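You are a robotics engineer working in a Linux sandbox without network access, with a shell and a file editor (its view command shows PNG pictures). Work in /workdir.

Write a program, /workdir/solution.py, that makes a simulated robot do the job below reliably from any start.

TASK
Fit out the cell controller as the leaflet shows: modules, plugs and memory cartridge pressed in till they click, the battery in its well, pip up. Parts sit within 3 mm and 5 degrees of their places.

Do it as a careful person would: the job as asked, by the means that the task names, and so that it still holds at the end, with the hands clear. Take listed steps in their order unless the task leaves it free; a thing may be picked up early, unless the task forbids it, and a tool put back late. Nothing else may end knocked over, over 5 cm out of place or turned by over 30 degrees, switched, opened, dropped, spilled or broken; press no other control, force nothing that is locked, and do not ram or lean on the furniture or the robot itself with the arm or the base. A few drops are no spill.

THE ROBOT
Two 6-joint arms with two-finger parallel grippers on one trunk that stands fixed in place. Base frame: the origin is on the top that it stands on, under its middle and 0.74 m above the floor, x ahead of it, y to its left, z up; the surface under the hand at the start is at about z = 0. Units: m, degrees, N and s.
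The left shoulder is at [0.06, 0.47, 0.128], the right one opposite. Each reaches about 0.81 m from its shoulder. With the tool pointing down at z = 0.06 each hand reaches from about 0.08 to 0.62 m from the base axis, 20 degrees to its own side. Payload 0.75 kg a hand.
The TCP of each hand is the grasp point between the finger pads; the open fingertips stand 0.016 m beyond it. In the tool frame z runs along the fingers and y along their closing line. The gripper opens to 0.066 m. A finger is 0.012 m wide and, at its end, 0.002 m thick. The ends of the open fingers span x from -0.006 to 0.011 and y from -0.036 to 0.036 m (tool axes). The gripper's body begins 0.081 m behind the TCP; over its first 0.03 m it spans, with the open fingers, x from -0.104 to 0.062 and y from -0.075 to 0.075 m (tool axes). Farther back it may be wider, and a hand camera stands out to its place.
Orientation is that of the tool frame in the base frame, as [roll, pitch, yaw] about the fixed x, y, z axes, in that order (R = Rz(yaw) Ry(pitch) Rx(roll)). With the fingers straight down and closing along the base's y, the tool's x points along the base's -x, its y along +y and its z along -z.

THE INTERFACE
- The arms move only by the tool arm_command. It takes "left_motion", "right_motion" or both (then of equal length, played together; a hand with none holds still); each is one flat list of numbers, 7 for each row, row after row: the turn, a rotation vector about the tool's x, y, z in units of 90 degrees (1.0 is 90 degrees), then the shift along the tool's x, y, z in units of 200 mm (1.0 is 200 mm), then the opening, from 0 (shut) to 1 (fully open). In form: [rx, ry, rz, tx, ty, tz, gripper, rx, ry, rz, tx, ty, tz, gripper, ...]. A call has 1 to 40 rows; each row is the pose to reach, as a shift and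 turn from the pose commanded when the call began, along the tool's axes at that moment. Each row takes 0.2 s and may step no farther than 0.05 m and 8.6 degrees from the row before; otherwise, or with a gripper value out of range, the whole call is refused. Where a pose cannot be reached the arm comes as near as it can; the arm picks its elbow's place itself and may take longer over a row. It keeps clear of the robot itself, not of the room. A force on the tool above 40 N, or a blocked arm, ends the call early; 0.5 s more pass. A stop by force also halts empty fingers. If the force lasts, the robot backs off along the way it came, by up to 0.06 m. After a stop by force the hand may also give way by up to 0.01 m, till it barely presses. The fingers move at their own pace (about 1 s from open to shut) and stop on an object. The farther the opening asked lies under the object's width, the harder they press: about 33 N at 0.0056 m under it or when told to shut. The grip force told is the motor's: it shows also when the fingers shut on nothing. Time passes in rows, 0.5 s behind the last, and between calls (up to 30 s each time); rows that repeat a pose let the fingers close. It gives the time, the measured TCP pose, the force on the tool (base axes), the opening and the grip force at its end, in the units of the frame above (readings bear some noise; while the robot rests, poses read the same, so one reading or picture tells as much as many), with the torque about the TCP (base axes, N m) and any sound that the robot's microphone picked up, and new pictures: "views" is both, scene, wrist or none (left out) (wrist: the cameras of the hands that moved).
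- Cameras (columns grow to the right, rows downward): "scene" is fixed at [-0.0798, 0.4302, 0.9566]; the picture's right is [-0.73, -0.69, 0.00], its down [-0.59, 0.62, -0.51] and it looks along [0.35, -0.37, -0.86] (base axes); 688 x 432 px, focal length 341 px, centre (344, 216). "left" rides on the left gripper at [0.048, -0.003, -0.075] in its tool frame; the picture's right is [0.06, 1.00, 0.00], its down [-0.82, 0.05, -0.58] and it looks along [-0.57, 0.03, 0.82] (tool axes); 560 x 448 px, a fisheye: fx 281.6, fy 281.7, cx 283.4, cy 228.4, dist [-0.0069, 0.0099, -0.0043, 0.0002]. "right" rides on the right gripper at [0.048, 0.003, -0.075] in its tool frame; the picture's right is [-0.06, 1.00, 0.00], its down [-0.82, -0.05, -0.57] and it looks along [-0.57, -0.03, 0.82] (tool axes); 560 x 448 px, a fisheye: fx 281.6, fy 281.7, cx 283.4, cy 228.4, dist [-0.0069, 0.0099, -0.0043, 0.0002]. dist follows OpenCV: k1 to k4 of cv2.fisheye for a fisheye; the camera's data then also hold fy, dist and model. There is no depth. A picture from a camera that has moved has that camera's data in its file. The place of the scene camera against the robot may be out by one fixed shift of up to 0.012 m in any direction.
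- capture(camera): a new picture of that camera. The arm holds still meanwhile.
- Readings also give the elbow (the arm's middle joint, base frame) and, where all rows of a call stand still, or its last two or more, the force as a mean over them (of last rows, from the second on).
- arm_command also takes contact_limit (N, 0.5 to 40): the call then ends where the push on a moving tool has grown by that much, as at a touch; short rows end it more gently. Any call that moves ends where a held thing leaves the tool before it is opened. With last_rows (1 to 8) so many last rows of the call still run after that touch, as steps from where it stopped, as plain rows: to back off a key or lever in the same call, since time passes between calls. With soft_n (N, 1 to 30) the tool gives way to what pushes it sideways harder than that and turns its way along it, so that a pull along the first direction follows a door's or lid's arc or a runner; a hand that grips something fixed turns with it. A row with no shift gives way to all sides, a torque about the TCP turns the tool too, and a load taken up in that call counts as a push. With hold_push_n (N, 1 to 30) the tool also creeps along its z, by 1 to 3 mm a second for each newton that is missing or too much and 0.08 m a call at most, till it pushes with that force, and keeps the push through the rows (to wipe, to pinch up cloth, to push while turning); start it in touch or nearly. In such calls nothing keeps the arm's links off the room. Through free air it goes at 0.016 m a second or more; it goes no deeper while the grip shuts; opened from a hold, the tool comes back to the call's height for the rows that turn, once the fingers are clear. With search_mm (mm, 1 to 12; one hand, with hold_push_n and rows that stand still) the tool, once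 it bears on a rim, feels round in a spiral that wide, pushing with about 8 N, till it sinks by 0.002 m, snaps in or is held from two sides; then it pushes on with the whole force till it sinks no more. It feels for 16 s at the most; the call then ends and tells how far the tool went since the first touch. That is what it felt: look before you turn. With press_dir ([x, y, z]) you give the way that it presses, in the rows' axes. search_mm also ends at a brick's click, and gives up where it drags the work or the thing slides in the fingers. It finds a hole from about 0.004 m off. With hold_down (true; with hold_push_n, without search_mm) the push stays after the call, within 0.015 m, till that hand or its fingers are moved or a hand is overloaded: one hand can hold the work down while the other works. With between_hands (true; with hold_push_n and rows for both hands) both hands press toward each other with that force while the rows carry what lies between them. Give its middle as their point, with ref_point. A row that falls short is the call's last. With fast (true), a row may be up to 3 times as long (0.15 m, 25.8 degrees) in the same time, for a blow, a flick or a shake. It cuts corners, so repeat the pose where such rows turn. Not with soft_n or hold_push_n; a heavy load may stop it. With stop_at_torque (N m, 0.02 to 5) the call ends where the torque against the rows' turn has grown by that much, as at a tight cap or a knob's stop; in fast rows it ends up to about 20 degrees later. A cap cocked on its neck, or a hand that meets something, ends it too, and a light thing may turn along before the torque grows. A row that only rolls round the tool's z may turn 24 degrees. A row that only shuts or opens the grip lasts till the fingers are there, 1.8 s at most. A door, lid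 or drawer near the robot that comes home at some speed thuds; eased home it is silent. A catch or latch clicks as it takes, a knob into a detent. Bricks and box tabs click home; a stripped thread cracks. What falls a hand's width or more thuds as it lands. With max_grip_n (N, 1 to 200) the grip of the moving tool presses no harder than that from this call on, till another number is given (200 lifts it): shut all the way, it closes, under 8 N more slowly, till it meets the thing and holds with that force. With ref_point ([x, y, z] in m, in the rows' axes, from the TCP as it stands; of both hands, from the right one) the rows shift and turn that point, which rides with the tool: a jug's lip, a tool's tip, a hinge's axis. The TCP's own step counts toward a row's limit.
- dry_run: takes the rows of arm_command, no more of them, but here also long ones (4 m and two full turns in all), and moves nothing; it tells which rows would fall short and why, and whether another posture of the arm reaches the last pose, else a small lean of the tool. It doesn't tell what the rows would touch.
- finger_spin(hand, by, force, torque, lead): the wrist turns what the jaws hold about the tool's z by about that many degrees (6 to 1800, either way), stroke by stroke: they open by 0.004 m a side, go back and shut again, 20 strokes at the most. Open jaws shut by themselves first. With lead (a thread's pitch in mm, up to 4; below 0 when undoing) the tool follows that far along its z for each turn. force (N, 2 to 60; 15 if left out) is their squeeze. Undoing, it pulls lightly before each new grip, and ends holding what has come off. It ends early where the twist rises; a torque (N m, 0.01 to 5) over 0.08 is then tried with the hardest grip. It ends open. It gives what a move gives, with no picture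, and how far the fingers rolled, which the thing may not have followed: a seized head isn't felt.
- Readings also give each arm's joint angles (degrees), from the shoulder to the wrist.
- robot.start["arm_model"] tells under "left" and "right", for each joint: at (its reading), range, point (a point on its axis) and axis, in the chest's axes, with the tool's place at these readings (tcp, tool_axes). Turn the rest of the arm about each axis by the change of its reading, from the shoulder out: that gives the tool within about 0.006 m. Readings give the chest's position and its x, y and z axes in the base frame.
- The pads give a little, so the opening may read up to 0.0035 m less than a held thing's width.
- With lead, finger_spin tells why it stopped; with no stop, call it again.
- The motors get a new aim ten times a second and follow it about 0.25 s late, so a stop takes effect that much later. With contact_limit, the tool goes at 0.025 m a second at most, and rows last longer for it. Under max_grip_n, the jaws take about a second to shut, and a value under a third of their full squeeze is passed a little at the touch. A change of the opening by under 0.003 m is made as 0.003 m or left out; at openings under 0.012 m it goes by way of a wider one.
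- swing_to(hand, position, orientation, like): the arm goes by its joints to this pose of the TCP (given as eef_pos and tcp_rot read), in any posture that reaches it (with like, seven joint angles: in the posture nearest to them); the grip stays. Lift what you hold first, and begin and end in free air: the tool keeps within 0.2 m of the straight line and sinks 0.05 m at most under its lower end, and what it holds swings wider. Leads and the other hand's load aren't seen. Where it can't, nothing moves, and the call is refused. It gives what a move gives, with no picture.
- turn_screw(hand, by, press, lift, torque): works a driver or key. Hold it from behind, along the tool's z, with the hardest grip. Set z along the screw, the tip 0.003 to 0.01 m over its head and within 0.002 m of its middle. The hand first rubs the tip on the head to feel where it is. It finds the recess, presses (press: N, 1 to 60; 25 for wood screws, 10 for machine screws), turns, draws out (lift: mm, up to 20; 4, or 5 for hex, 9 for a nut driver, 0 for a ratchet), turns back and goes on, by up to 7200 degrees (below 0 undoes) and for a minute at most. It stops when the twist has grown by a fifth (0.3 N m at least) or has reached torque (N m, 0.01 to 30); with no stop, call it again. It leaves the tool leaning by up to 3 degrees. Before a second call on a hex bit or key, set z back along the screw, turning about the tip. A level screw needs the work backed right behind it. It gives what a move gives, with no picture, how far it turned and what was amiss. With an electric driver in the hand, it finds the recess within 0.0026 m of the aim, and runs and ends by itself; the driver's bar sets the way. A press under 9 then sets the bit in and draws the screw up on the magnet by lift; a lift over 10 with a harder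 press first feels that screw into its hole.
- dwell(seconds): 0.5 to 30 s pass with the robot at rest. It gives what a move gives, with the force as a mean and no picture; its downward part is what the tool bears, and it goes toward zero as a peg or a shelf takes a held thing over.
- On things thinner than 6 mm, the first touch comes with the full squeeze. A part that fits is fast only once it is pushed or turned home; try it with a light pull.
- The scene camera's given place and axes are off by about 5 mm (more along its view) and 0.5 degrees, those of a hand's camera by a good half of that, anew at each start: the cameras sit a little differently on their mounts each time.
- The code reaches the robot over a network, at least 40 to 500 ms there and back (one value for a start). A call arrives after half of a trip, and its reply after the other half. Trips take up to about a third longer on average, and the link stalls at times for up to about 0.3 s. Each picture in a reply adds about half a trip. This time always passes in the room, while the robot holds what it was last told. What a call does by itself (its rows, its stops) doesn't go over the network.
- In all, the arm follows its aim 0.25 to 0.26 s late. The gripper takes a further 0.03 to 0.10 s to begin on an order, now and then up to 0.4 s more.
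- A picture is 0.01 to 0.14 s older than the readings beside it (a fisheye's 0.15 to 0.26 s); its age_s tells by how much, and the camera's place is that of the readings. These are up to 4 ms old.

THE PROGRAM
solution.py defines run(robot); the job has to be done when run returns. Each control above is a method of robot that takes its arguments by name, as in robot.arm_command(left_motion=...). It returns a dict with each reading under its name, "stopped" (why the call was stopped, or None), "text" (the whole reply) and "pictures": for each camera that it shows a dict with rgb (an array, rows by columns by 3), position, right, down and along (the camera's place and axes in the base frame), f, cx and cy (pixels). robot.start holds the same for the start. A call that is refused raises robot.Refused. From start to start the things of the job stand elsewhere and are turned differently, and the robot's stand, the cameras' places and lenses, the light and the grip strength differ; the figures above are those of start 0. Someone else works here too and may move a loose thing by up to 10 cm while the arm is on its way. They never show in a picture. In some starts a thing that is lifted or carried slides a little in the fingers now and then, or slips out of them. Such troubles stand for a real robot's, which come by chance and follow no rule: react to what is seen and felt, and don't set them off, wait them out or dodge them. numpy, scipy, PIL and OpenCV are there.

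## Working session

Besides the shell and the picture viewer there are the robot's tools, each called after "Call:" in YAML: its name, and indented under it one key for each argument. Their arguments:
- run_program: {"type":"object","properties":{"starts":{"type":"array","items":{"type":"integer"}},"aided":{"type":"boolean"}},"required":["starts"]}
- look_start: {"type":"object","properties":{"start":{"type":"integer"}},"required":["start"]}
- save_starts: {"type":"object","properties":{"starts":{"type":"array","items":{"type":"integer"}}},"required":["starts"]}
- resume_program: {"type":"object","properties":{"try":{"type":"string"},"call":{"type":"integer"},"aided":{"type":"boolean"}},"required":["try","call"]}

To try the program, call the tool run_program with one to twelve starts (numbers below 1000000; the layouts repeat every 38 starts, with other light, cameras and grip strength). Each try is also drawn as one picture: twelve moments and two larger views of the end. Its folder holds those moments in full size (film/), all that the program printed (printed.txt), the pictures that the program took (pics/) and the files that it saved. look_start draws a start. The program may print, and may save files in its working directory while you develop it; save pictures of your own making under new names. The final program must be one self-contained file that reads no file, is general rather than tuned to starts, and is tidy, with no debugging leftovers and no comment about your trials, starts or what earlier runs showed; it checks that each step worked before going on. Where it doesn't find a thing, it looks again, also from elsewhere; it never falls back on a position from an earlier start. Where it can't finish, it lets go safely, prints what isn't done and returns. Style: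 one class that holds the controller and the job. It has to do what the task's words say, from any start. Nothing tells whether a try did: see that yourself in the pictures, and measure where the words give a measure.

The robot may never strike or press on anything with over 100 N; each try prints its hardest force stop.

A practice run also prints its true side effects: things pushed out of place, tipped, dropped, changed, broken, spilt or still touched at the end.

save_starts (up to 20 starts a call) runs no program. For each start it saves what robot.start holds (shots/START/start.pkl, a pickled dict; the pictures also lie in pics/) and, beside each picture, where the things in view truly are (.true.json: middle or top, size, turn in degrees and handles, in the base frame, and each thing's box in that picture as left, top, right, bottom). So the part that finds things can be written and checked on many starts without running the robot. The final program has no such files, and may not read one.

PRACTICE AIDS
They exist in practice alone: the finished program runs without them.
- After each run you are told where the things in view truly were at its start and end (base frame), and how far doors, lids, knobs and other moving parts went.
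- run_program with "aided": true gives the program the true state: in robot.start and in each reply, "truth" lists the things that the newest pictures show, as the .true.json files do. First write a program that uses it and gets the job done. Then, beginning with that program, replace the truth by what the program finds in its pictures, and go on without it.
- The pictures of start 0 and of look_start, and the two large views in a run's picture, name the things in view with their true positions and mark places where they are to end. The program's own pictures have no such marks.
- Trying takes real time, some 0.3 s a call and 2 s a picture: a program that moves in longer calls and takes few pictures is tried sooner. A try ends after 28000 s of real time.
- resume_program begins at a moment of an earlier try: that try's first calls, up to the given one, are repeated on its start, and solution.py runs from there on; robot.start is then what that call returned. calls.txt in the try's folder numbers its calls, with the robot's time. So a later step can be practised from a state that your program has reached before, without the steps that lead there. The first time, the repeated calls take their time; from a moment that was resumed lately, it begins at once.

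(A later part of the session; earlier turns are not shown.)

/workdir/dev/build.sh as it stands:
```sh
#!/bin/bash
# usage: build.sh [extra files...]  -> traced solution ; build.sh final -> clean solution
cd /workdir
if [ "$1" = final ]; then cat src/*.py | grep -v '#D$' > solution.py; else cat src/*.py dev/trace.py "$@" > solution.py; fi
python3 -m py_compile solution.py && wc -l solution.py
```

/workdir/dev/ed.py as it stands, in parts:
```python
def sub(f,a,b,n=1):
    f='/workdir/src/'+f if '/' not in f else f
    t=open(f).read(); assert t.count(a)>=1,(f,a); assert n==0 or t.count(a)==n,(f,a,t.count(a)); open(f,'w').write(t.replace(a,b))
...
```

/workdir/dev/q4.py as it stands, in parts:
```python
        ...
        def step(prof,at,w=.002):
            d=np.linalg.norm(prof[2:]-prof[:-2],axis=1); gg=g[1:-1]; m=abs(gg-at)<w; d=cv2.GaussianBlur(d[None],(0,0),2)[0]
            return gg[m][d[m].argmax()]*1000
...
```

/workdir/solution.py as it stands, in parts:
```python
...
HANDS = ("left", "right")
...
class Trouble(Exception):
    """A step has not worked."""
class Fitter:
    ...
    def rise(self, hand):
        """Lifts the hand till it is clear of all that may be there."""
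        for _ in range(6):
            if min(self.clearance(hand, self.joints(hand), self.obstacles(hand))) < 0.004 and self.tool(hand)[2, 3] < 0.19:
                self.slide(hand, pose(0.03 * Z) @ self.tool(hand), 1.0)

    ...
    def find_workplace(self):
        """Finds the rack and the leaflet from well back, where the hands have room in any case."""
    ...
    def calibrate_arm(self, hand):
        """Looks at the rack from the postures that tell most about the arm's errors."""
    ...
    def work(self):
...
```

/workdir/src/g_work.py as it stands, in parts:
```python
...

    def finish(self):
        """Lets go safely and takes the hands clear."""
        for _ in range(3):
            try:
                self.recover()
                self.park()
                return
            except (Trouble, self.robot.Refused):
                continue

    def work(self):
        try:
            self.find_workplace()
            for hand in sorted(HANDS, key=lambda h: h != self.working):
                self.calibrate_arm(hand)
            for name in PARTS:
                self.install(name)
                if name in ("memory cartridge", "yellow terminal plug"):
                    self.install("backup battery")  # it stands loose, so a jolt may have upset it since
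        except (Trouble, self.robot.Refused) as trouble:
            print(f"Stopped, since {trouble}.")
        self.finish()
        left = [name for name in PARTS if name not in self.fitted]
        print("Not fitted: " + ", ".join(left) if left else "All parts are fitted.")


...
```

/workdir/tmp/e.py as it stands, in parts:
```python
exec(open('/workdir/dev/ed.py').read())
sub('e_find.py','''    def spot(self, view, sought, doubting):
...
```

```bash
cd /workdir && python3 - <<'EOF'
exec(open('/workdir/dev/ed.py').read())
sub('src/g_work.py','''    def finish(self):
''','''    def prepare(self, step, *arguments):
        """Takes a step that comes before the fitting, and takes it again where it has not worked."""
        for _ in range(4):
            try:
                return step(*arguments)
            except (Trouble, self.robot.Refused) as reason:
                print(f"Looking round has not worked: {reason}.")
                self.rise(self.working)
        return step(*arguments)

    def finish(self):
''')
sub('src/g_work.py','''            self.find_workplace()
''','''            self.prepare(self.find_workplace)
''')
sub('src/g_work.py','''                self.calibrate_arm(hand)
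''','''                self.prepare(self.calibrate_arm, hand)
''')
EOF
cat dev/ed.py; dev/build.sh final; python3 dev/lint.py; sed -n 1290,1780p solution.py
```

```text
def sub(f,a,b,n=1):
    f='/workdir/src/'+f if '/' not in f else f
    t=open(f).read(); assert t.count(a)>=1,(f,a); assert n==0 or t.count(a)==n,(f,a,t.count(a)); open(f,'w').write(t.replace(a,b))
def between(f,a,b,new):
    f='/workdir/src/'+f if '/' not in f else f
    t=open(f).read(); assert t.count(a)==1,(f,a); i=t.index(a); j=t.index(b,i+1) if b else len(t); open(f,'w').write(t[:i]+new+t[j:])
1932 solution.py
unused local label_rows {'score'}
        poses = [T @ pose(axes=axes) for axes in Rotation.create_group("O").as_matrix() if axes[:, 0].sum() > 0]
        poses += [T @ from_twist(self.random.normal(size=6) * TWIST_UNIT * (2, 2, 2, 9, 9, 9)) for _ in range(8)]
        poses.append(pose(T[:3, 3], levelled(T[:3, :3])))
        merit, edges, T = max(best, self.pin_down(views, name, relief, poses), key=lambda f: f[0])
        alike = [T @ pose(axes=turn(axis, 180)) for axis in (Z, X, Y)[:1 if "module" in name else 3]]
        return merit, edges, max([T] + alike, key=lambda U: np.sum(U[:3, :3] * seat[:3, :3] * (1, 1, 2)))

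    def perched(self, name):
        """Whether a part rests on something else than the bare table."""
        T = self.where[name]
        return abs(T[2, :3]).max() < 0.985 or T[2, 3] - abs(T[2, :3]) @ HALF[name] > 0.0035

    def hunt(self, name):
        """Looks from all round for a part that may have come to rest anyhow, near where it was last seen."""
        place, views, relief = self.last_seen[name] * (1, 1, 0.4), [], self.relief()
        for count in range(10):
            view = self.look_at(place, (0.15, 0.24), (25, 55), (100 * count - 35, 100 * count + 35))
            if view is None:
                continue
            self.review(view)
            views = views[-4:] + [dict(view, surprise=self.surprise(view, name))]
            found = self.gather(views, name, relief)
            if found[0][0] > 0.15:
                place = found[0][1][:3, 3]
            elif count > 4:
                place = self.last_seen[name] * (1, 1, 0) + 0.08 * turn(Z, 137 * count)[:, 0]
            if len(views) > 3:
                merit, edges, T = self.locate(views, name, relief, found)
                if edges > 0.6 - 0.008 * count and merit > max(edges + 0.04, 1.2 - 0.11 * count):
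                    self.where[name] = T
                    if not self.perched(name):
                        axes = levelled(T[:3, :3])
                        self.where[name] = pose((*T[:2, 3], abs(axes[2]) @ HALF[name]), axes)
                    break
        self.fallen.discard(name)

    # ---------------------------------------------------------------- choosing grips and places

    @staticmethod
    def seat_of(name):
        """Where a part belongs, in the rack's frame."""
        module, x, y, z, yaw = SEATS[name]
        return pose(np.array([SLOTS[module] + x, y, z]) * MM, turn(Z, yaw))

    @staticmethod
    def grip_at(name, T, across, tilt):
        """The tool pose that takes a part across that direction; with a positive tilt the camera side is up."""
        up = unit(Z - across[2] * across)
        level = np.c_[np.cross(up, across), across, -up]
        axes = level @ turn(Y, tilt)
        depth = 0.008
        for face in (-up, np.sign(tilt) * level[:, 0])[:1 + (tilt in TURNING_TILTS)]:
            extent = abs(face @ T[:3, :3]) @ HALF[name]
            depth = min(depth, (extent - 0.0032 - 0.0047 * abs(axes[:, 0] @ face)) / (axes[:, 2] @ face))
        if tilt == 0 and T[2, 2] > 0.9:
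            depth = GRIP_DEPTH[name.split()[-1]] * MM - HALF[name][2]
        return pose(T[:3, 3] + (depth - 0.016) * axes[:, 2] - 0.002 * axes[:, 0], axes)

    @staticmethod
    def gap(name, grip):
        """The width of the part between the fingers; grip: the part in the tool's frame."""
        return 2 * HALF[name][np.argmax(abs(grip[1, :3]))]

    @staticmethod
    def squared(name, grip):
        """The grip once the fingers have turned the part parallel to their pads, and centred it."""
        axis = np.argmax(abs(grip[1, :3]))
        if "battery" in name and axis < 2:
            across = unit(Y - grip[1, 2] * grip[:3, 2])
        else:
            across = grip[:3, axis] * np.sign(grip[1, axis])
        turned = pose(axes=swing(across, Y)) @ grip
        return pose(-turned[1, 3] * Y) @ turned

    def span(self, name, grip):
        """The opening with which to come down to a grip."""
        skew = np.linalg.norm(to_twist(grip @ inv(self.squared(name, grip)))[3:])
        return min(self.gap(name, grip) + 0.014 + 0.03 * skew, 0.066)

    @staticmethod
    def hover(name, T, tool):
        """The tool pose above a grip, with the fingertips clear of the part."""
        top = T[2, 3] + abs(T[2, :3]) @ HALF[name]
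        return pose((top + 0.018 - apply(tool, 0.016 * Z)[2]) * Z) @ tool

    def ease(self, hand, tool, obstacles, width, rise=0.04, room=0.014):
        """How well the hand can come down to that pose: over nought if it can, one if with room to spare."""
        postures = [self.joints_for(hand, pose(up * Z) @ tool) for up in (0, rise)]
        slack = min(self.slack(hand, q) for q in postures)
        if slack < 0:
            return -1
        beside, below = np.min([self.clearance(hand, q, obstacles, width) for q in postures], 0)
        return -1 if below < 0 else min(1, slack, beside / room)

    def grips(self, name, T, tilts, skews=(0,)):
        """Tool poses that take a part at T, each with its tilt."""
        if "battery" in name and abs(T[2, 2]) > 0.9:
            directions = [T[:3, :3] @ turn(Z, angle)[:, 0] for angle in range(0, 360, 30)]
        elif "battery" in name:
            directions = [sign * axis for axis in (np.cross(Z, T[:3, 2]), T[:3, 2]) for sign in (-1, 1) if abs(axis[2]) < 0.3]
        else:
            directions = [sign * T[:3, axis] for axis in range(3) for sign in (-1, 1) if abs(T[2, axis]) < 0.65]
        return [(self.grip_at(name, T, turn(Z, skew) @ unit(across), tilt), tilt)
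                for across in directions for tilt in tilts for skew in skews]

    def plain_grips(self, name, T):
        """Grips for taking a part elsewhere: the tool pose, and the axes in which it is set down."""
        return [(tool, levelled(T[:3, :3])) for tool, _ in self.grips(name, T, (0, 20, -20, -40))]

    def odd_grips(self, name, T):
        """Grips for a part in a corner: askew, far tilted, or near one end."""
        skew, found = 10 if "module" in name else 22, []
        for tool, _ in self.grips(name, T, (0, 20, 40, -20, -40, -52), (0, skew, -skew)):
            along = unit(np.cross(Z, tool[:3, 1]))
            spare = max(HALF[name][np.argmax(abs(along @ T[:3, :3]))] - 0.009, 0)
            found += [(pose(shift * along) @ tool, levelled(T[:3, :3])) for shift in {-spare, 0, spare}]
        return found

    def shallow_grips(self, name, T):
        """Grips for a part that lies low between other things: by what stands out of it towards the hand."""
        found = []
        for tool, axes in self.plain_grips(name, T) + self.odd_grips(name, T)[::2]:
            depth = abs(tool[:3, 2] @ T[:3, :3]) @ HALF[name] + 0.016 - (inv(tool) @ T)[2, 3]
            found.append((tool @ pose(-max(depth - 0.4 * abs(tool[:3, 2] @ T[:3, :3]) @ HALF[name] - 0.004, 0) * Z), axes))
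        return found

    def turning_grips(self, name, T):
        """Grips with which a part can be set down a quarter turn nearer to upright."""
        turned = [(tool, turn(tool[:3, 1], -90 * np.sign(tilt)) @ T[:3, :3]) for tool, tilt in self.grips(name, T, TURNING_TILTS)]
        return [(tool, axes) for tool, axes in turned if axes[2, 2] > T[2, 2] + 0.5]

    def open_grips(self, name, T, grips):
        """Those of the grips that a hand can take, the easiest first: ease, hand, tool pose and axes."""
        found = []
        for hand in HANDS:
            obstacles = self.obstacles(hand, (name,))
            for tool, axes in grips:
                failures = sum(np.allclose(old, tool, atol=0.2) and np.allclose(old[:, 3], tool[:, 3], atol=0.012)
                               for side, old in self.tried if side == hand)
                ease = self.ease(hand, tool, obstacles, self.span(name, inv(tool) @ T))
                found.append((ease * 0.6 ** failures, hand, tool, axes))
        return sorted((grip for grip in found if grip[0] > 0), key=lambda grip: 0.2 * grip[2][2, 2] - grip[0])

    def fitting_grips(self, name, T):
        """The ways in which a part at T can be taken and fitted: ease, hand, tool pose and the pose at its seat."""
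        seat, round_part = self.rack @ self.seat_of(name), "battery" in name
        grips = [(tool, None) for tool, _ in self.grips(name, T, (0,)) if round_part or abs(tool[:3, 1] @ T[:3, 1]) > 0.9]
        for ease, hand, tool, _ in self.open_grips(name, T, grips if T[2, 2] > 0.9 else []):
            grip = inv(tool) @ T
            goals = [pose(seat[:3, 3], turn(Z, angle) @ seat[:3, :3] @ DOWN @ grip[:3, :3]) for angle in (0, 180)]
            for goal in goals if round_part else [seat]:
                obstacles, width = self.obstacles(hand, (name,)), self.gap(name, grip) + 0.006
                reach = self.ease(hand, pose(0.002 * Z) @ goal @ inv(grip), obstacles, width, 0.08, 1e-6)
                if reach > 0:
                    yield min(ease, 0.3 + 0.7 * reach), hand, tool, goal

    def moves_left(self, name, T):
        """A rough count of the moves that a part at T needs before it can be fitted."""
        away = np.linalg.norm((self.rack @ self.seat_of(name) - T)[:2, 3])
        grips = self.fitting_grips(name, T) if T[2, 2] > 0.9 else self.open_grips(name, T, self.turning_grips(name, T))
        ease = max((grip[0] for grip in grips), default=0)
        return 2 * (1 - T[2, 2]) + (1 - ease if ease > 0.25 else 1.5) + away

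    def places(self, name, hand, grip, axes):
        """The best poses on the table for setting down a part held by that grip, turned about z from axes; with their costs."""
        obstacles, near = self.obstacles(hand, (name,)), self.rack @ self.seat_of(name)
        spots = near[:3, 3] * (1, 1, 0) + self.random.normal(size=(1500, 3)) * (0.14, 0.2, 0) + abs(axes[2]) @ HALF[name] * Z
        radius, found = np.linalg.norm((abs(axes) @ HALF[name])[:2]) + 0.015, []
        for spot in spots[self.on_table(spots, 0.1) & (self.distance(spots, obstacles) > radius)]:
            T = pose(spot, turn(Z, self.random.uniform(0, 360)) @ axes)
            ease = self.ease(hand, T @ inv(grip), obstacles, self.span(name, grip))
            if ease > 0.3:
                found.append((0.5 * (1 - ease) + self.moves_left(name, T), T))
                if len(found) == 60:
                    break
        return sorted(found, key=lambda place: place[0])[:4]

    def moves(self, name, grips, count):
        """Ways to set a part down elsewhere with the easiest of those grips, the best first: hand, tool pose and goal."""
        T, found = self.where[name], []
        grips = self.open_grips(name, T, grips)
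        for hand in HANDS:
            for ease, _, tool, axes in [grip for grip in grips if grip[1] == hand][:count]:
                for cost, goal in self.places(name, hand, self.squared(name, inv(tool) @ T), axes):
                    way = 0.3 * np.linalg.norm((goal - T)[:2, 3]) + 0.1 * (hand != self.working)
                    found.append((cost + way + 0.5 * (1 - ease) + 0.3 * tool[2, 2], hand, tool, goal))
        return [move[1:] for move in sorted(found, key=lambda move: move[0])]

    def first_feasible(self, name, moves):
        """The first move for which the hand has a way to the grip, and on to the goal, that the robot accepts."""
        T, ways = self.where[name], {}
        for hand, tool, goal in moves:
            obstacles, above = self.obstacles(hand, (name,)), self.hover(name, T, tool)
            key, end = (hand, tool.tobytes()), goal @ inv(self.squared(name, inv(tool) @ T))
            if ways.get(key, []) is None:
                continue
            self.take_turn(hand)
            there = self.route(hand, self.joints(hand), self.joints_for(hand, above), obstacles)
            if key not in ways:
                ways[key] = there if there is not None and self.accepted(hand, [*there, *self.line(hand, above, tool)]) else None
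            if ways[key] is not None and there is not None:
                over = pose(0.07 * Z) @ end
                onward = self.route(hand, there[-1], self.joints_for(hand, over), obstacles)
                if onward is not None and self.accepted(hand, [*there[::3], *onward, *self.line(hand, over, end)]):
                    return hand, tool, goal
        return None

    def plan(self, name):
        """The hand, grip and goal that bring a part into its seat, or nearer to being fitted; and whether it is the seat."""
        T = self.where[name]
        kinds = [(self.plain_grips, 2), (self.odd_grips, 8), (self.shallow_grips, 8)]
        if not self.perched(name):
            direct = sorted(self.fitting_grips(name, T), key=lambda grip: -grip[0])
            move = self.first_feasible(name, [grip[1:] for grip in direct])
            if move:
                return *move, True
            kinds.insert(0, (self.turning_grips, 2))
        for grips, count in kinds:
            move = self.first_feasible(name, self.moves(name, grips(name, T), count))
            if move:
                return *move, False
        raise Trouble("no grip is free")

    # ---------------------------------------------------------------- taking and setting down

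    def sight_part(self, view, name):
        """Corrects the place of a part that the hand hovers over."""
        before = self.where[name]
        self.review(view)
        if self.missing():
            raise Trouble("something has been moved")
        if self.perched(name):
            T, edges = self.fit_free([view], name, before, [1.2, 1.2, 1.2, 1.5, 1.5, 1.5])
            if edges < 0.3:
                self.lose(name, before[:3, 3], True)
                raise Trouble("it does not lie as it did")
            return
        score, T = self.match(view, name, [before], 0.012)[0]
        T, edges = max((self.fit_lying(view, name, start, 2.5) for start in (before, T)), key=lambda f: f[1])
        if edges < (0.3 if "battery" in name else 0.45) or score + edges < 0.75:
            self.inspected.discard(name)
            raise Trouble("it does not lie as it did")
        self.where[name] = T
        if "module" in name and T[2, 2] > 0.9 and self.lettering(view, T) < -0.4:
            self.where[name] = T @ HALF_TURN
            raise Trouble("it faces the other way")

    def pick(self, hand, name, tool, goal):
        """Takes a part, after a last look at it from above the grip."""
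        grip, perched = inv(tool) @ self.where[name], self.perched(name)
        width, span = self.gap(name, grip), self.span(name, grip)
        self.tried.append((hand, tool))
        self.widen(hand, span)
        self.travel(hand, self.hover(name, self.where[name], tool), views="wrist")
        for _ in range(3):
            self.sight_part(self.picture(hand), name)
            tool = self.where[name] @ inv(grip)
            above = self.hover(name, self.where[name], tool)
            if np.linalg.norm(to_twist(inv(self.tool(hand)) @ above) / TWIST_UNIT) < 4:
                break
            self.require(self.slide(hand, above, views="wrist"))
        lower = pose(-0.008 * Z) @ above
        self.follow(hand, self.line(hand, self.tool(hand), lower, 3) + self.line(hand, lower, tool)[1:], 0.35)
        there = self.catch_up(hand, tool)
        if there:
            self.set_fingers(hand, 0, views="wrist")
        if not there or abs(self.reply[hand + "_grip_width"] - width + 0.001) > 0.0035:
            self.set_fingers(hand, span)
            self.slide(hand, above)
            self.inspected.discard(name)
            if perched:
                self.lose(name, self.where[name][:3, 3], True)
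            raise Trouble("the grip has missed")
        self.first_grip = self.grip = self.squared(name, inv(self.tool(hand)) @ self.where[name])
        self.load, self.refuge = name, self.where.pop(name)
        if perched:
            self.refuge = goal
        sigmas = [2, 0.6, 2, 0.4, 5, 0.4] if perched else [1.5, 0.6, 0.5, 0.4, 0.5, 0.4]
        self.grip_score, self.first_grip = self.fit_held(self.picture(hand), self.grip, sigmas)
        self.require(self.slide(hand, pose(0.04 * Z) @ tool, views="wrist"))
        self.check_grip(hand)

    def holding(self, hand):
        return self.reply[hand + "_grip_width"] > self.gap(self.load, self.grip) - 0.006

    def pinch(self, hand):
        """The frame between the fingertips whose z points down, in the tool's frame."""
        return pose(0.012 * Z, swing(Z, unit(-self.tool(hand)[2, :3] * (1, 0, 1))))

    def fit_held(self, view, grip, sigmas):
        """Fits the held part to the picture, with sigmas along the axes of the pinch; gives the score and the grip."""
        lens, whole = self.lens(view["hand"]), dict(view, open=self.unhidden(view, False))
        seen, _, score = self.fit(whole, inv(lens) @ grip, lambda eye: self.part_edges(self.load, eye), [],
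                                  spread(sigmas, inv(grip) @ self.pinch(view["hand"])), 30)
        return score, lens @ seen

    def measure_grip(self, hand):
        """Checks that the part is still held, and sees how it sits in the fingers; gives the picture."""
        view = self.picture(hand)
        if not self.holding(hand):
            raise Trouble("it has slipped out")
        score, self.grip = self.fit_held(view, self.first_grip, [0.5, 0.3, 0.6, 0.2, 0.6, 0.2])
        if score < self.grip_score - 0.08:
            pinch = self.pinch(hand)
            slides = [pinch @ pose(shift * Z, turn(Y, angle)) @ inv(pinch) @ self.first_grip
                      for shift in np.arange(-0.005, 0.006 + HALF[self.load][2], 0.005) for angle in (-24, -12, 0, 12, 24)]
            fits = [self.fit_held(view, grip, [0.7, 0.3, 2, 0.3, 4, 0.3]) for grip in slides]
            fits = [(edges - 0.35 * np.linalg.norm(to_twist(inv(self.first_grip) @ grip)[3:]), grip) for edges, grip in fits]
            fits = [(score + 0.15, self.grip)] + sorted(fits, key=lambda f: -f[0])[:5]
            merits = [edges + 0.5 * self.match(view, self.load, [self.tool(hand) @ grip], 0)[0][0] for edges, grip in fits]
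            self.grip = fits[np.argmax(merits)][1]
        return view

    def has_slid(self):
        twist = to_twist(inv(self.first_grip) @ self.grip) / TWIST_UNIT
        return np.linalg.norm(twist[:3]) > 3 or np.linalg.norm(twist[3:]) > 5

    def check_grip(self, hand):
        """Checks that the part sits in the fingers as it was taken; gives the picture."""
        view = self.measure_grip(hand)
        if self.has_slid():
            raise Trouble("it has slid in the fingers")
        return view

    def hang(self, tool):
        """How far below the table a part that has slid would reach, with the hand there."""
        return max(-apply(tool @ self.grip, CORNERS * HALF[self.load])[:, 2].min(), 0) * self.has_slid()

    def set_down(self, hand, goal, wary=True):
        """Stands the held part on the table; by feel, if it hangs lower than it was taken."""
        name, tool = self.load, pose(-0.0015 * Z) @ goal @ inv(self.first_grip)
        self.travel(hand, pose(max(0.035, self.hang(tool) + 0.015) * Z) @ tool, views="wrist")
        self.measure_grip(hand)
        for rise in [*np.arange(self.hang(tool), 0.002, -0.003), 0]:
            self.slide(hand, pose(rise * Z) @ tool, 0.25)
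            lag = self.tool(hand)[2, 3] - tool[2, 3] - rise
            if lag > 0.004:
                self.relax(hand)
                break
        if not self.holding(hand):
            raise Trouble("it has slipped out")
        if wary and lag > 0.009:
            raise Trouble("something is in the way")
        if self.has_slid() or lag > 0.004:
            self.inspected.discard(name)
        place = (self.tool(hand) @ self.grip)[:3, 3] * (1, 1, 0) + goal[2, 3] * Z
        self.release(hand, pose(place, goal[:3, :3]), 0.014)
        self.require(self.slide(hand, self.hover(name, goal, tool)))

    def release(self, hand, T, play):
        self.set_fingers(hand, self.gap(self.load, self.grip) + play)
        self.where[self.load], self.load = T, None

    def put_back(self, hand):
        """Sets the held part down at its refuge; where that fails, it chooses another one for the next time."""
        try:
            self.set_down(hand, self.refuge, False)
        finally:
            if self.load:
                others = self.places(self.load, hand, self.first_grip, self.refuge[:3, :3])
                self.refuge = others[0][1] if others else self.refuge

    def recover(self):
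        """Leaves the working hand empty and clear: a part that it still holds goes back to the table."""
        hand = self.working
        self.take(self.robot.dwell(seconds=1))
        if self.load and self.holding(hand):
            if self.tool(hand)[2, 3] < 0.12:
                self.slide(hand, pose(0.03 * Z) @ self.tool(hand))
            self.inspected.discard(self.load)
            self.put_back(hand)
        elif self.load:
            name, self.load = self.load, None
            self.lose(name, self.tool(hand)[:3, 3], True)
        self.rise(hand)

    # ---------------------------------------------------------------- fitting

    def fit_assembly(self, view, start, sigmas, names, rack=True):
        """Fits the named parts in their seats, with or without the rack, to the picture; gives what fit gives."""
        rack_edges, boxes = self.rack_model()
        solids = [(pose(), boxes)] + [(self.seat_of(name), np.array([(-HALF[name], HALF[name])]))
                                      for name in {*self.fitted, *names} if "battery" not in name]
        if self.load:
            half = HALF[self.load] + MM
            solids.append((inv(self.lens(view["hand"]) @ start) @ self.grip, np.array([(-half, half)])))

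        def edges(eye):
            own = [moved_edges(self.seat_of(name), self.part_edges(name, apply(inv(self.seat_of(name)), eye))) for name in names]
            return np.vstack(own + [rack_edges] * rack)

        return self.fit(view, start, edges, solids, spread(sigmas, pose(apply(inv(start), 0.1 * Z))))

    def sight_seat(self, view, name):
        """The rack's pose as this picture shows it at the seat of that part."""
        camera = self.camera(view)
        seen, _, score = self.fit_assembly(view, inv(camera) @ self.rack, [1.5, 1.5, 1.2, 0.4, 0.4, 0.4], self.fitted)
        if score < 0.25:
            raise Trouble("the picture does not show the rack")
        if "module" not in name:
            seen = self.fit_assembly(view, seen, [0.6, 0.6, 0.2, 0.1, 0.1, 0.5], [SEATS[name][0] + " module"], False)[0]
        return camera @ seen

    def line_up(self, hand, goal, offset):
        """Brings the held part to that offset from its goal by sight; gives the aim that took it there, and the goal as seen."""
        name, aim = self.load, None
        for count in range(8):
            seen = self.sight_seat(self.check_grip(hand), name) @ inv(self.rack) @ goal
            above = pose(offset) @ seen @ inv(self.grip)
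            miss = apply(self.tool(hand) @ self.grip, -HALF[name] * Z) - apply(above @ self.grip, -HALF[name] * Z)
            if aim is None or np.linalg.norm(miss) > 0.004:
                aim = self.joints_for(hand, above)
                way = np.where(self.joints_for(hand, pose(-0.01 * Z) @ above) > aim, 1.0, -1.0)
                over = pose(max(miss[2], 0.004) * Z) @ above
                path = self.line(hand, self.tool(hand), over, 3) + self.line(hand, over, pose(0.003 * Z) @ above)[1:]
                self.require(self.follow(hand, path, 0.4))
            elif np.hypot(*miss[:2]) < (0.6 if "module" in name else 0.25) * MM + 0.07 * MM * count:
                break
            else:
                mended = self.joints_for(hand, pose(miss * (-1, -1, 0)) @ self.tool(hand))
                aim = aim + (mended - self.joints(hand)) / (0.75 + 0.25 * count)
            self.settle(hand, aim, way, views="wrist")
        return aim, seen

    def lower(self, hand, aim, start, depths, force=0):
        """Goes straight down from the joint angles start, which that aim led to, and adds a push."""
        tool = self.tool(hand, start)
        path = [aim - start + self.joints_for(hand, pose(-depth * Z) @ tool) for depth in depths]
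        return self.send(hand, [self.order_for(hand, q, self.way[hand], -force * Z) for q in path + path[-1:]])

    def sink(self, hand, start):
        return self.tool(hand, start)[2, 3] - self.tool(hand)[2, 3]

    def push_home(self, hand, name, aim, start, depth):
        """Pushes harder and harder till the part snaps in, is blocked or the hand has gone too deep; then eases off."""
        for force in range(6, 55, 4):
            snapped = self.snapped
            if snapped and force > 34:
                break
            going = self.lower(hand, aim, start, [depth], force)
            left = depth - self.sink(hand, start)
            if left > 0.0037 and "module" not in name:
                self.snapped = False  # it was the module below
            if not going or snapped or left < -0.003 or (force > 24 and left > 0.0055):
                break
        self.relax(hand)

    def ease_in(self, hand, aim, start, rim, depth):
        """Lowers a loose part step by step till it bears on something; tells whether that is the floor of its well."""
        for step in np.arange(rim, depth + 0.003, 0.002):
            self.lower(hand, aim, start, [step - 0.001, step] if step > rim else np.linspace(0, rim, 5))
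            if step - self.sink(hand, start) > 0.0025:
                break
        return self.sink(hand, start) > rim + 0.0045

    def plug_in(self, hand, aim, start, rim, depth, bold):
        """Pushes a part home if it has entered its seat, or else if bold; tells whether it may be let go."""
        self.lower(hand, aim, start, np.linspace(0, rim + 0.006, 10))
        if self.sink(hand, start) > rim and hand not in self.adrift:
            self.lower(hand, aim, start, [depth], 3)
        left = depth - self.sink(hand, start)
        if hand in self.adrift or left > (depth - rim + 0.001 if bold else GUIDED):
            return False
        self.push_home(hand, self.load, aim, start, depth)
        return self.snapped or (left < GUIDED and depth - self.sink(hand, start) < left - 0.002)

    def insert(self, hand, goal):
        """Puts the held part into its seat and lets go; where it meets the rim, it tries again close by."""
        name, axes = self.load, (goal @ inv(self.grip))[:3, :3]
        entry = (RACK_TOP if "module" in name else MODULE_TOP) * MM + HALF[name][2] - goal[2, 3]
        self.travel(hand, pose((0.066 if "module" in name else entry + 0.025) * Z) @ goal @ inv(self.grip), views="wrist")
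        for count, (x, y) in enumerate(((0, 0), (0.8, 0), (-0.8, 0), (0, 0.7), (0, -0.7), (1.6, 0), (-1.6, 0))):
            aim, seen = self.line_up(hand, goal, axes @ (x, y, 0) * MM + (entry + 0.005) * Z)
            start, depth = self.joints(hand), (self.tool(hand) @ self.grip - seen)[2, 3]
            self.snapped = False
            if "battery" in name:
                inside = self.ease_in(hand, aim, start, depth - entry, depth)
            else:
                inside = self.plug_in(hand, aim, start, depth - entry, depth, count > 2)
            if inside:
                self.release(hand, goal, 0.007)
                self.require(self.slide(hand, pose(0.04 * Z) @ self.tool(hand), views="wrist"))
                return
            self.require(self.slide(hand, pose(0.003 * Z) @ self.tool(hand, start), 0.3, views="wrist"))
        self.recover()
        if "module" not in name and name in self.last_seen and name in self.where:
            self.where[name] = self.where[name] @ HALF_TURN  # it may have turned round while it was out of sight
        raise Trouble("it does not go in")

    def in_seat(self, name):
        """Whether a part stands in its seat so that it needs no more than a push."""
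```

```bash
cd /workdir && cat > dev/hitch.py <<'EOF'

_follow = Fitter.follow
_count = [0]
def follow(self, hand, path, *a, **k):
    done = _follow(self, hand, path, *a, **k)
    _count[0] += 1
    if _count[0] in (2, 7, 15, 29):
        self.adrift.add(hand)
        return False
    return done
Fitter.follow = follow
def install(self, name):
    print("calibrated; moves", _count[0], "rack", self.rack[:3, 3].round(4), "sightings", len(self.sightings), "leaflet", self.leaflet[:3, 3].round(3))
    raise Trouble("the test is over")
Fitter.install = install
EOF
cat src/*.py dev/hitch.py | grep -v '#D$' > solution.py
```

```text
(no output)
```

Call:
resume_program:
  try: "044_start330"
  call: 1

```text
start 330: the program crashed; ended at 1 s after 0 calls; force stops 0; side effects: none; picture: runs/050_start330/film.png
truly, at the start (base frame, m): backup battery middle [0.4, 0.418, 0.013], turned 100.0 degrees; power module middle [0.325, 0.478, 0.022], turned -123.0 degrees; processor module middle [0.439, 0.269, 0.022], turned 16.0 degrees; input module middle [0.201, 0.359, 0.013], turned 10.0 degrees; output module middle [0.443, -0.403, 0.013], turned 86.0 degrees; analogue module middle [0.278, -0.248, 0.013], turned -12.0 degrees; safety module middle [0.132, -0.324, 0.013], turned -72.0 degrees; blue terminal plug middle [0.234, -0.341, 0.007], turned 147.0 degrees; red terminal plug middle [0.431, -0.323, 0.007], turned 97.0 degrees; green terminal plug middle [0.331, -0.398, 0.007], turned 109.0 degrees; yellow terminal plug middle [0.384, -0.147, 0.007], turned 21.0 degrees; orange supply plug middle [0.34, 0.252, 0.007], turned -18.0 degrees; memory cartridge middle [0.39, -0.067, 0.006], turned 180.0 degrees; leaflet middle [0.62, -0.004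, 0.133], turned -83.0 degrees
truly, at the end (base frame, m): backup battery middle [0.4, 0.418, 0.013], turned 100.0 degrees; power module middle [0.325, 0.478, 0.022], turned -123.0 degrees; processor module middle [0.439, 0.269, 0.022], turned 16.0 degrees; input module middle [0.201, 0.359, 0.013], turned 10.0 degrees; output module middle [0.443, -0.403, 0.013], turned 86.0 degrees; analogue module middle [0.278, -0.248, 0.013], turned -12.0 degrees; safety module middle [0.132, -0.324, 0.013], turned -72.0 degrees; blue terminal plug middle [0.234, -0.341, 0.007], turned 147.0 degrees; red terminal plug middle [0.431, -0.323, 0.007], turned 97.0 degrees; green terminal plug middle [0.331, -0.398, 0.007], turned 109.0 degrees; yellow terminal plug middle [0.384, -0.147, 0.007], turned 21.0 degrees; orange supply plug middle [0.34, 0.252, 0.007], turned -18.0 degrees; memory cartridge middle [0.39, -0.067, 0.006], turned 180.0 degrees; leaflet middle [0.62, -0.004, 0.133], turned -83.0 degrees
Traceback (most recent call last):
  File "solution.py", line 1932, in run
    Fitter(robot).work()
    ~~~~~~^^^^^^^
  File "solution.py", line 220, in __init__
    self.mount = {h: inv(self.told_pose(h)) @ self.told_camera(robot.start["pictures"][h]) for h in HANDS}
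                                                               ~~~~~~~~~~~~~~~~~~~~~~~^^^
KeyError: 'left'
```

```bash
cd /workdir && dev/build.sh final && cp solution.py tmp/final_v3.py
```

```text
1932 solution.py
```

```bash
cd /workdir && cat src/*.py dev/hitch.py | grep -v '#D$' > solution.py
```

```text
(no output)
```

Call:
resume_program:
  try: "044_start330"
  call: 0

```text
refused: call: 1 to 36 in that try
```

```bash
cd /workdir && dev/build.sh final && cmp solution.py tmp/final_v3.py
```

```text
1932 solution.py
```

```bash
cd /workdir && cat > dev/hitch0.py <<'EOF'

def run(robot):
    robot.start["pictures"] = {h: robot.capture(camera=h)["pictures"][h] for h in HANDS}
    Fitter(robot).work()
EOF
cat src/*.py dev/hitch.py dev/hitch0.py | grep -v '#D$' > solution.py
```

```text
(no output)
```

Call:
resume_program:
  try: "044_start330"
  call: 1

```text
start 330: the program ran to its end; ended at 182 s after 72 calls; force stops 0; side effects: none; picture: runs/051_start330/film.png
truly, at the start (base frame, m): backup battery middle [0.4, 0.418, 0.013], turned 100.0 degrees; power module middle [0.325, 0.478, 0.022], turned -123.0 degrees; processor module middle [0.439, 0.269, 0.022], turned 16.0 degrees; input module middle [0.201, 0.359, 0.013], turned 10.0 degrees; output module middle [0.443, -0.403, 0.013], turned 86.0 degrees; analogue module middle [0.278, -0.248, 0.013], turned -12.0 degrees; safety module middle [0.132, -0.324, 0.013], turned -72.0 degrees; blue terminal plug middle [0.234, -0.341, 0.007], turned 147.0 degrees; red terminal plug middle [0.431, -0.323, 0.007], turned 97.0 degrees; green terminal plug middle [0.331, -0.398, 0.007], turned 109.0 degrees; yellow terminal plug middle [0.384, -0.147, 0.007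], turned 21.0 degrees; orange supply plug middle [0.34, 0.252, 0.007], turned -18.0 degrees; memory cartridge middle [0.39, -0.067, 0.006], turned 180.0 degrees; leaflet middle [0.62, -0.004, 0.133], turned -83.0 degrees
truly, at the end (base frame, m): power module middle [0.325, 0.478, 0.022], turned -123.0 degrees; processor module middle [0.439, 0.269, 0.022], turned 16.0 degrees; input module middle [0.201, 0.359, 0.013], turned 10.0 degrees; output module middle [0.443, -0.403, 0.013], turned 86.0 degrees; analogue module middle [0.278, -0.248, 0.013], turned -12.0 degrees; safety module middle [0.132, -0.324, 0.013], turned -72.0 degrees; blue terminal plug middle [0.234, -0.341, 0.007], turned 147.0 degrees; red terminal plug middle [0.431, -0.323, 0.007], turned 97.0 degrees; green terminal plug middle [0.331, -0.398, 0.007], turned 109.0 degrees; yellow terminal plug middle [0.384, -0.147, 0.007], turned 21.0 degrees; orange supply plug middle [0.34, 0.252, 0.007], turned -18.0 degrees; memory cartridge middle [0.39, -0.067, 0.006], turned 180.0 degrees
Looking round has not worked: the arm has fallen short.
Looking round has not worked: the arm has fallen short.
Looking round has not worked: the arm has fallen short.
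Looking round has not worked: the arm has fallen short.
calibrated; moves 37 rack [0.2934 0.0303 0.    ] sightings 25 leaflet [0.626 0.024 0.   ]
Stopped, since the test is over.
Not fitted: power module, processor module, input module, output module, analogue module, safety module, backup battery, orange supply plug, memory cartridge, blue terminal plug, red terminal plug, green terminal plug, yellow terminal plug
```

```bash
cd /workdir && dev/build.sh final && cmp solution.py tmp/final_v3.py
```

```text
1932 solution.py
```

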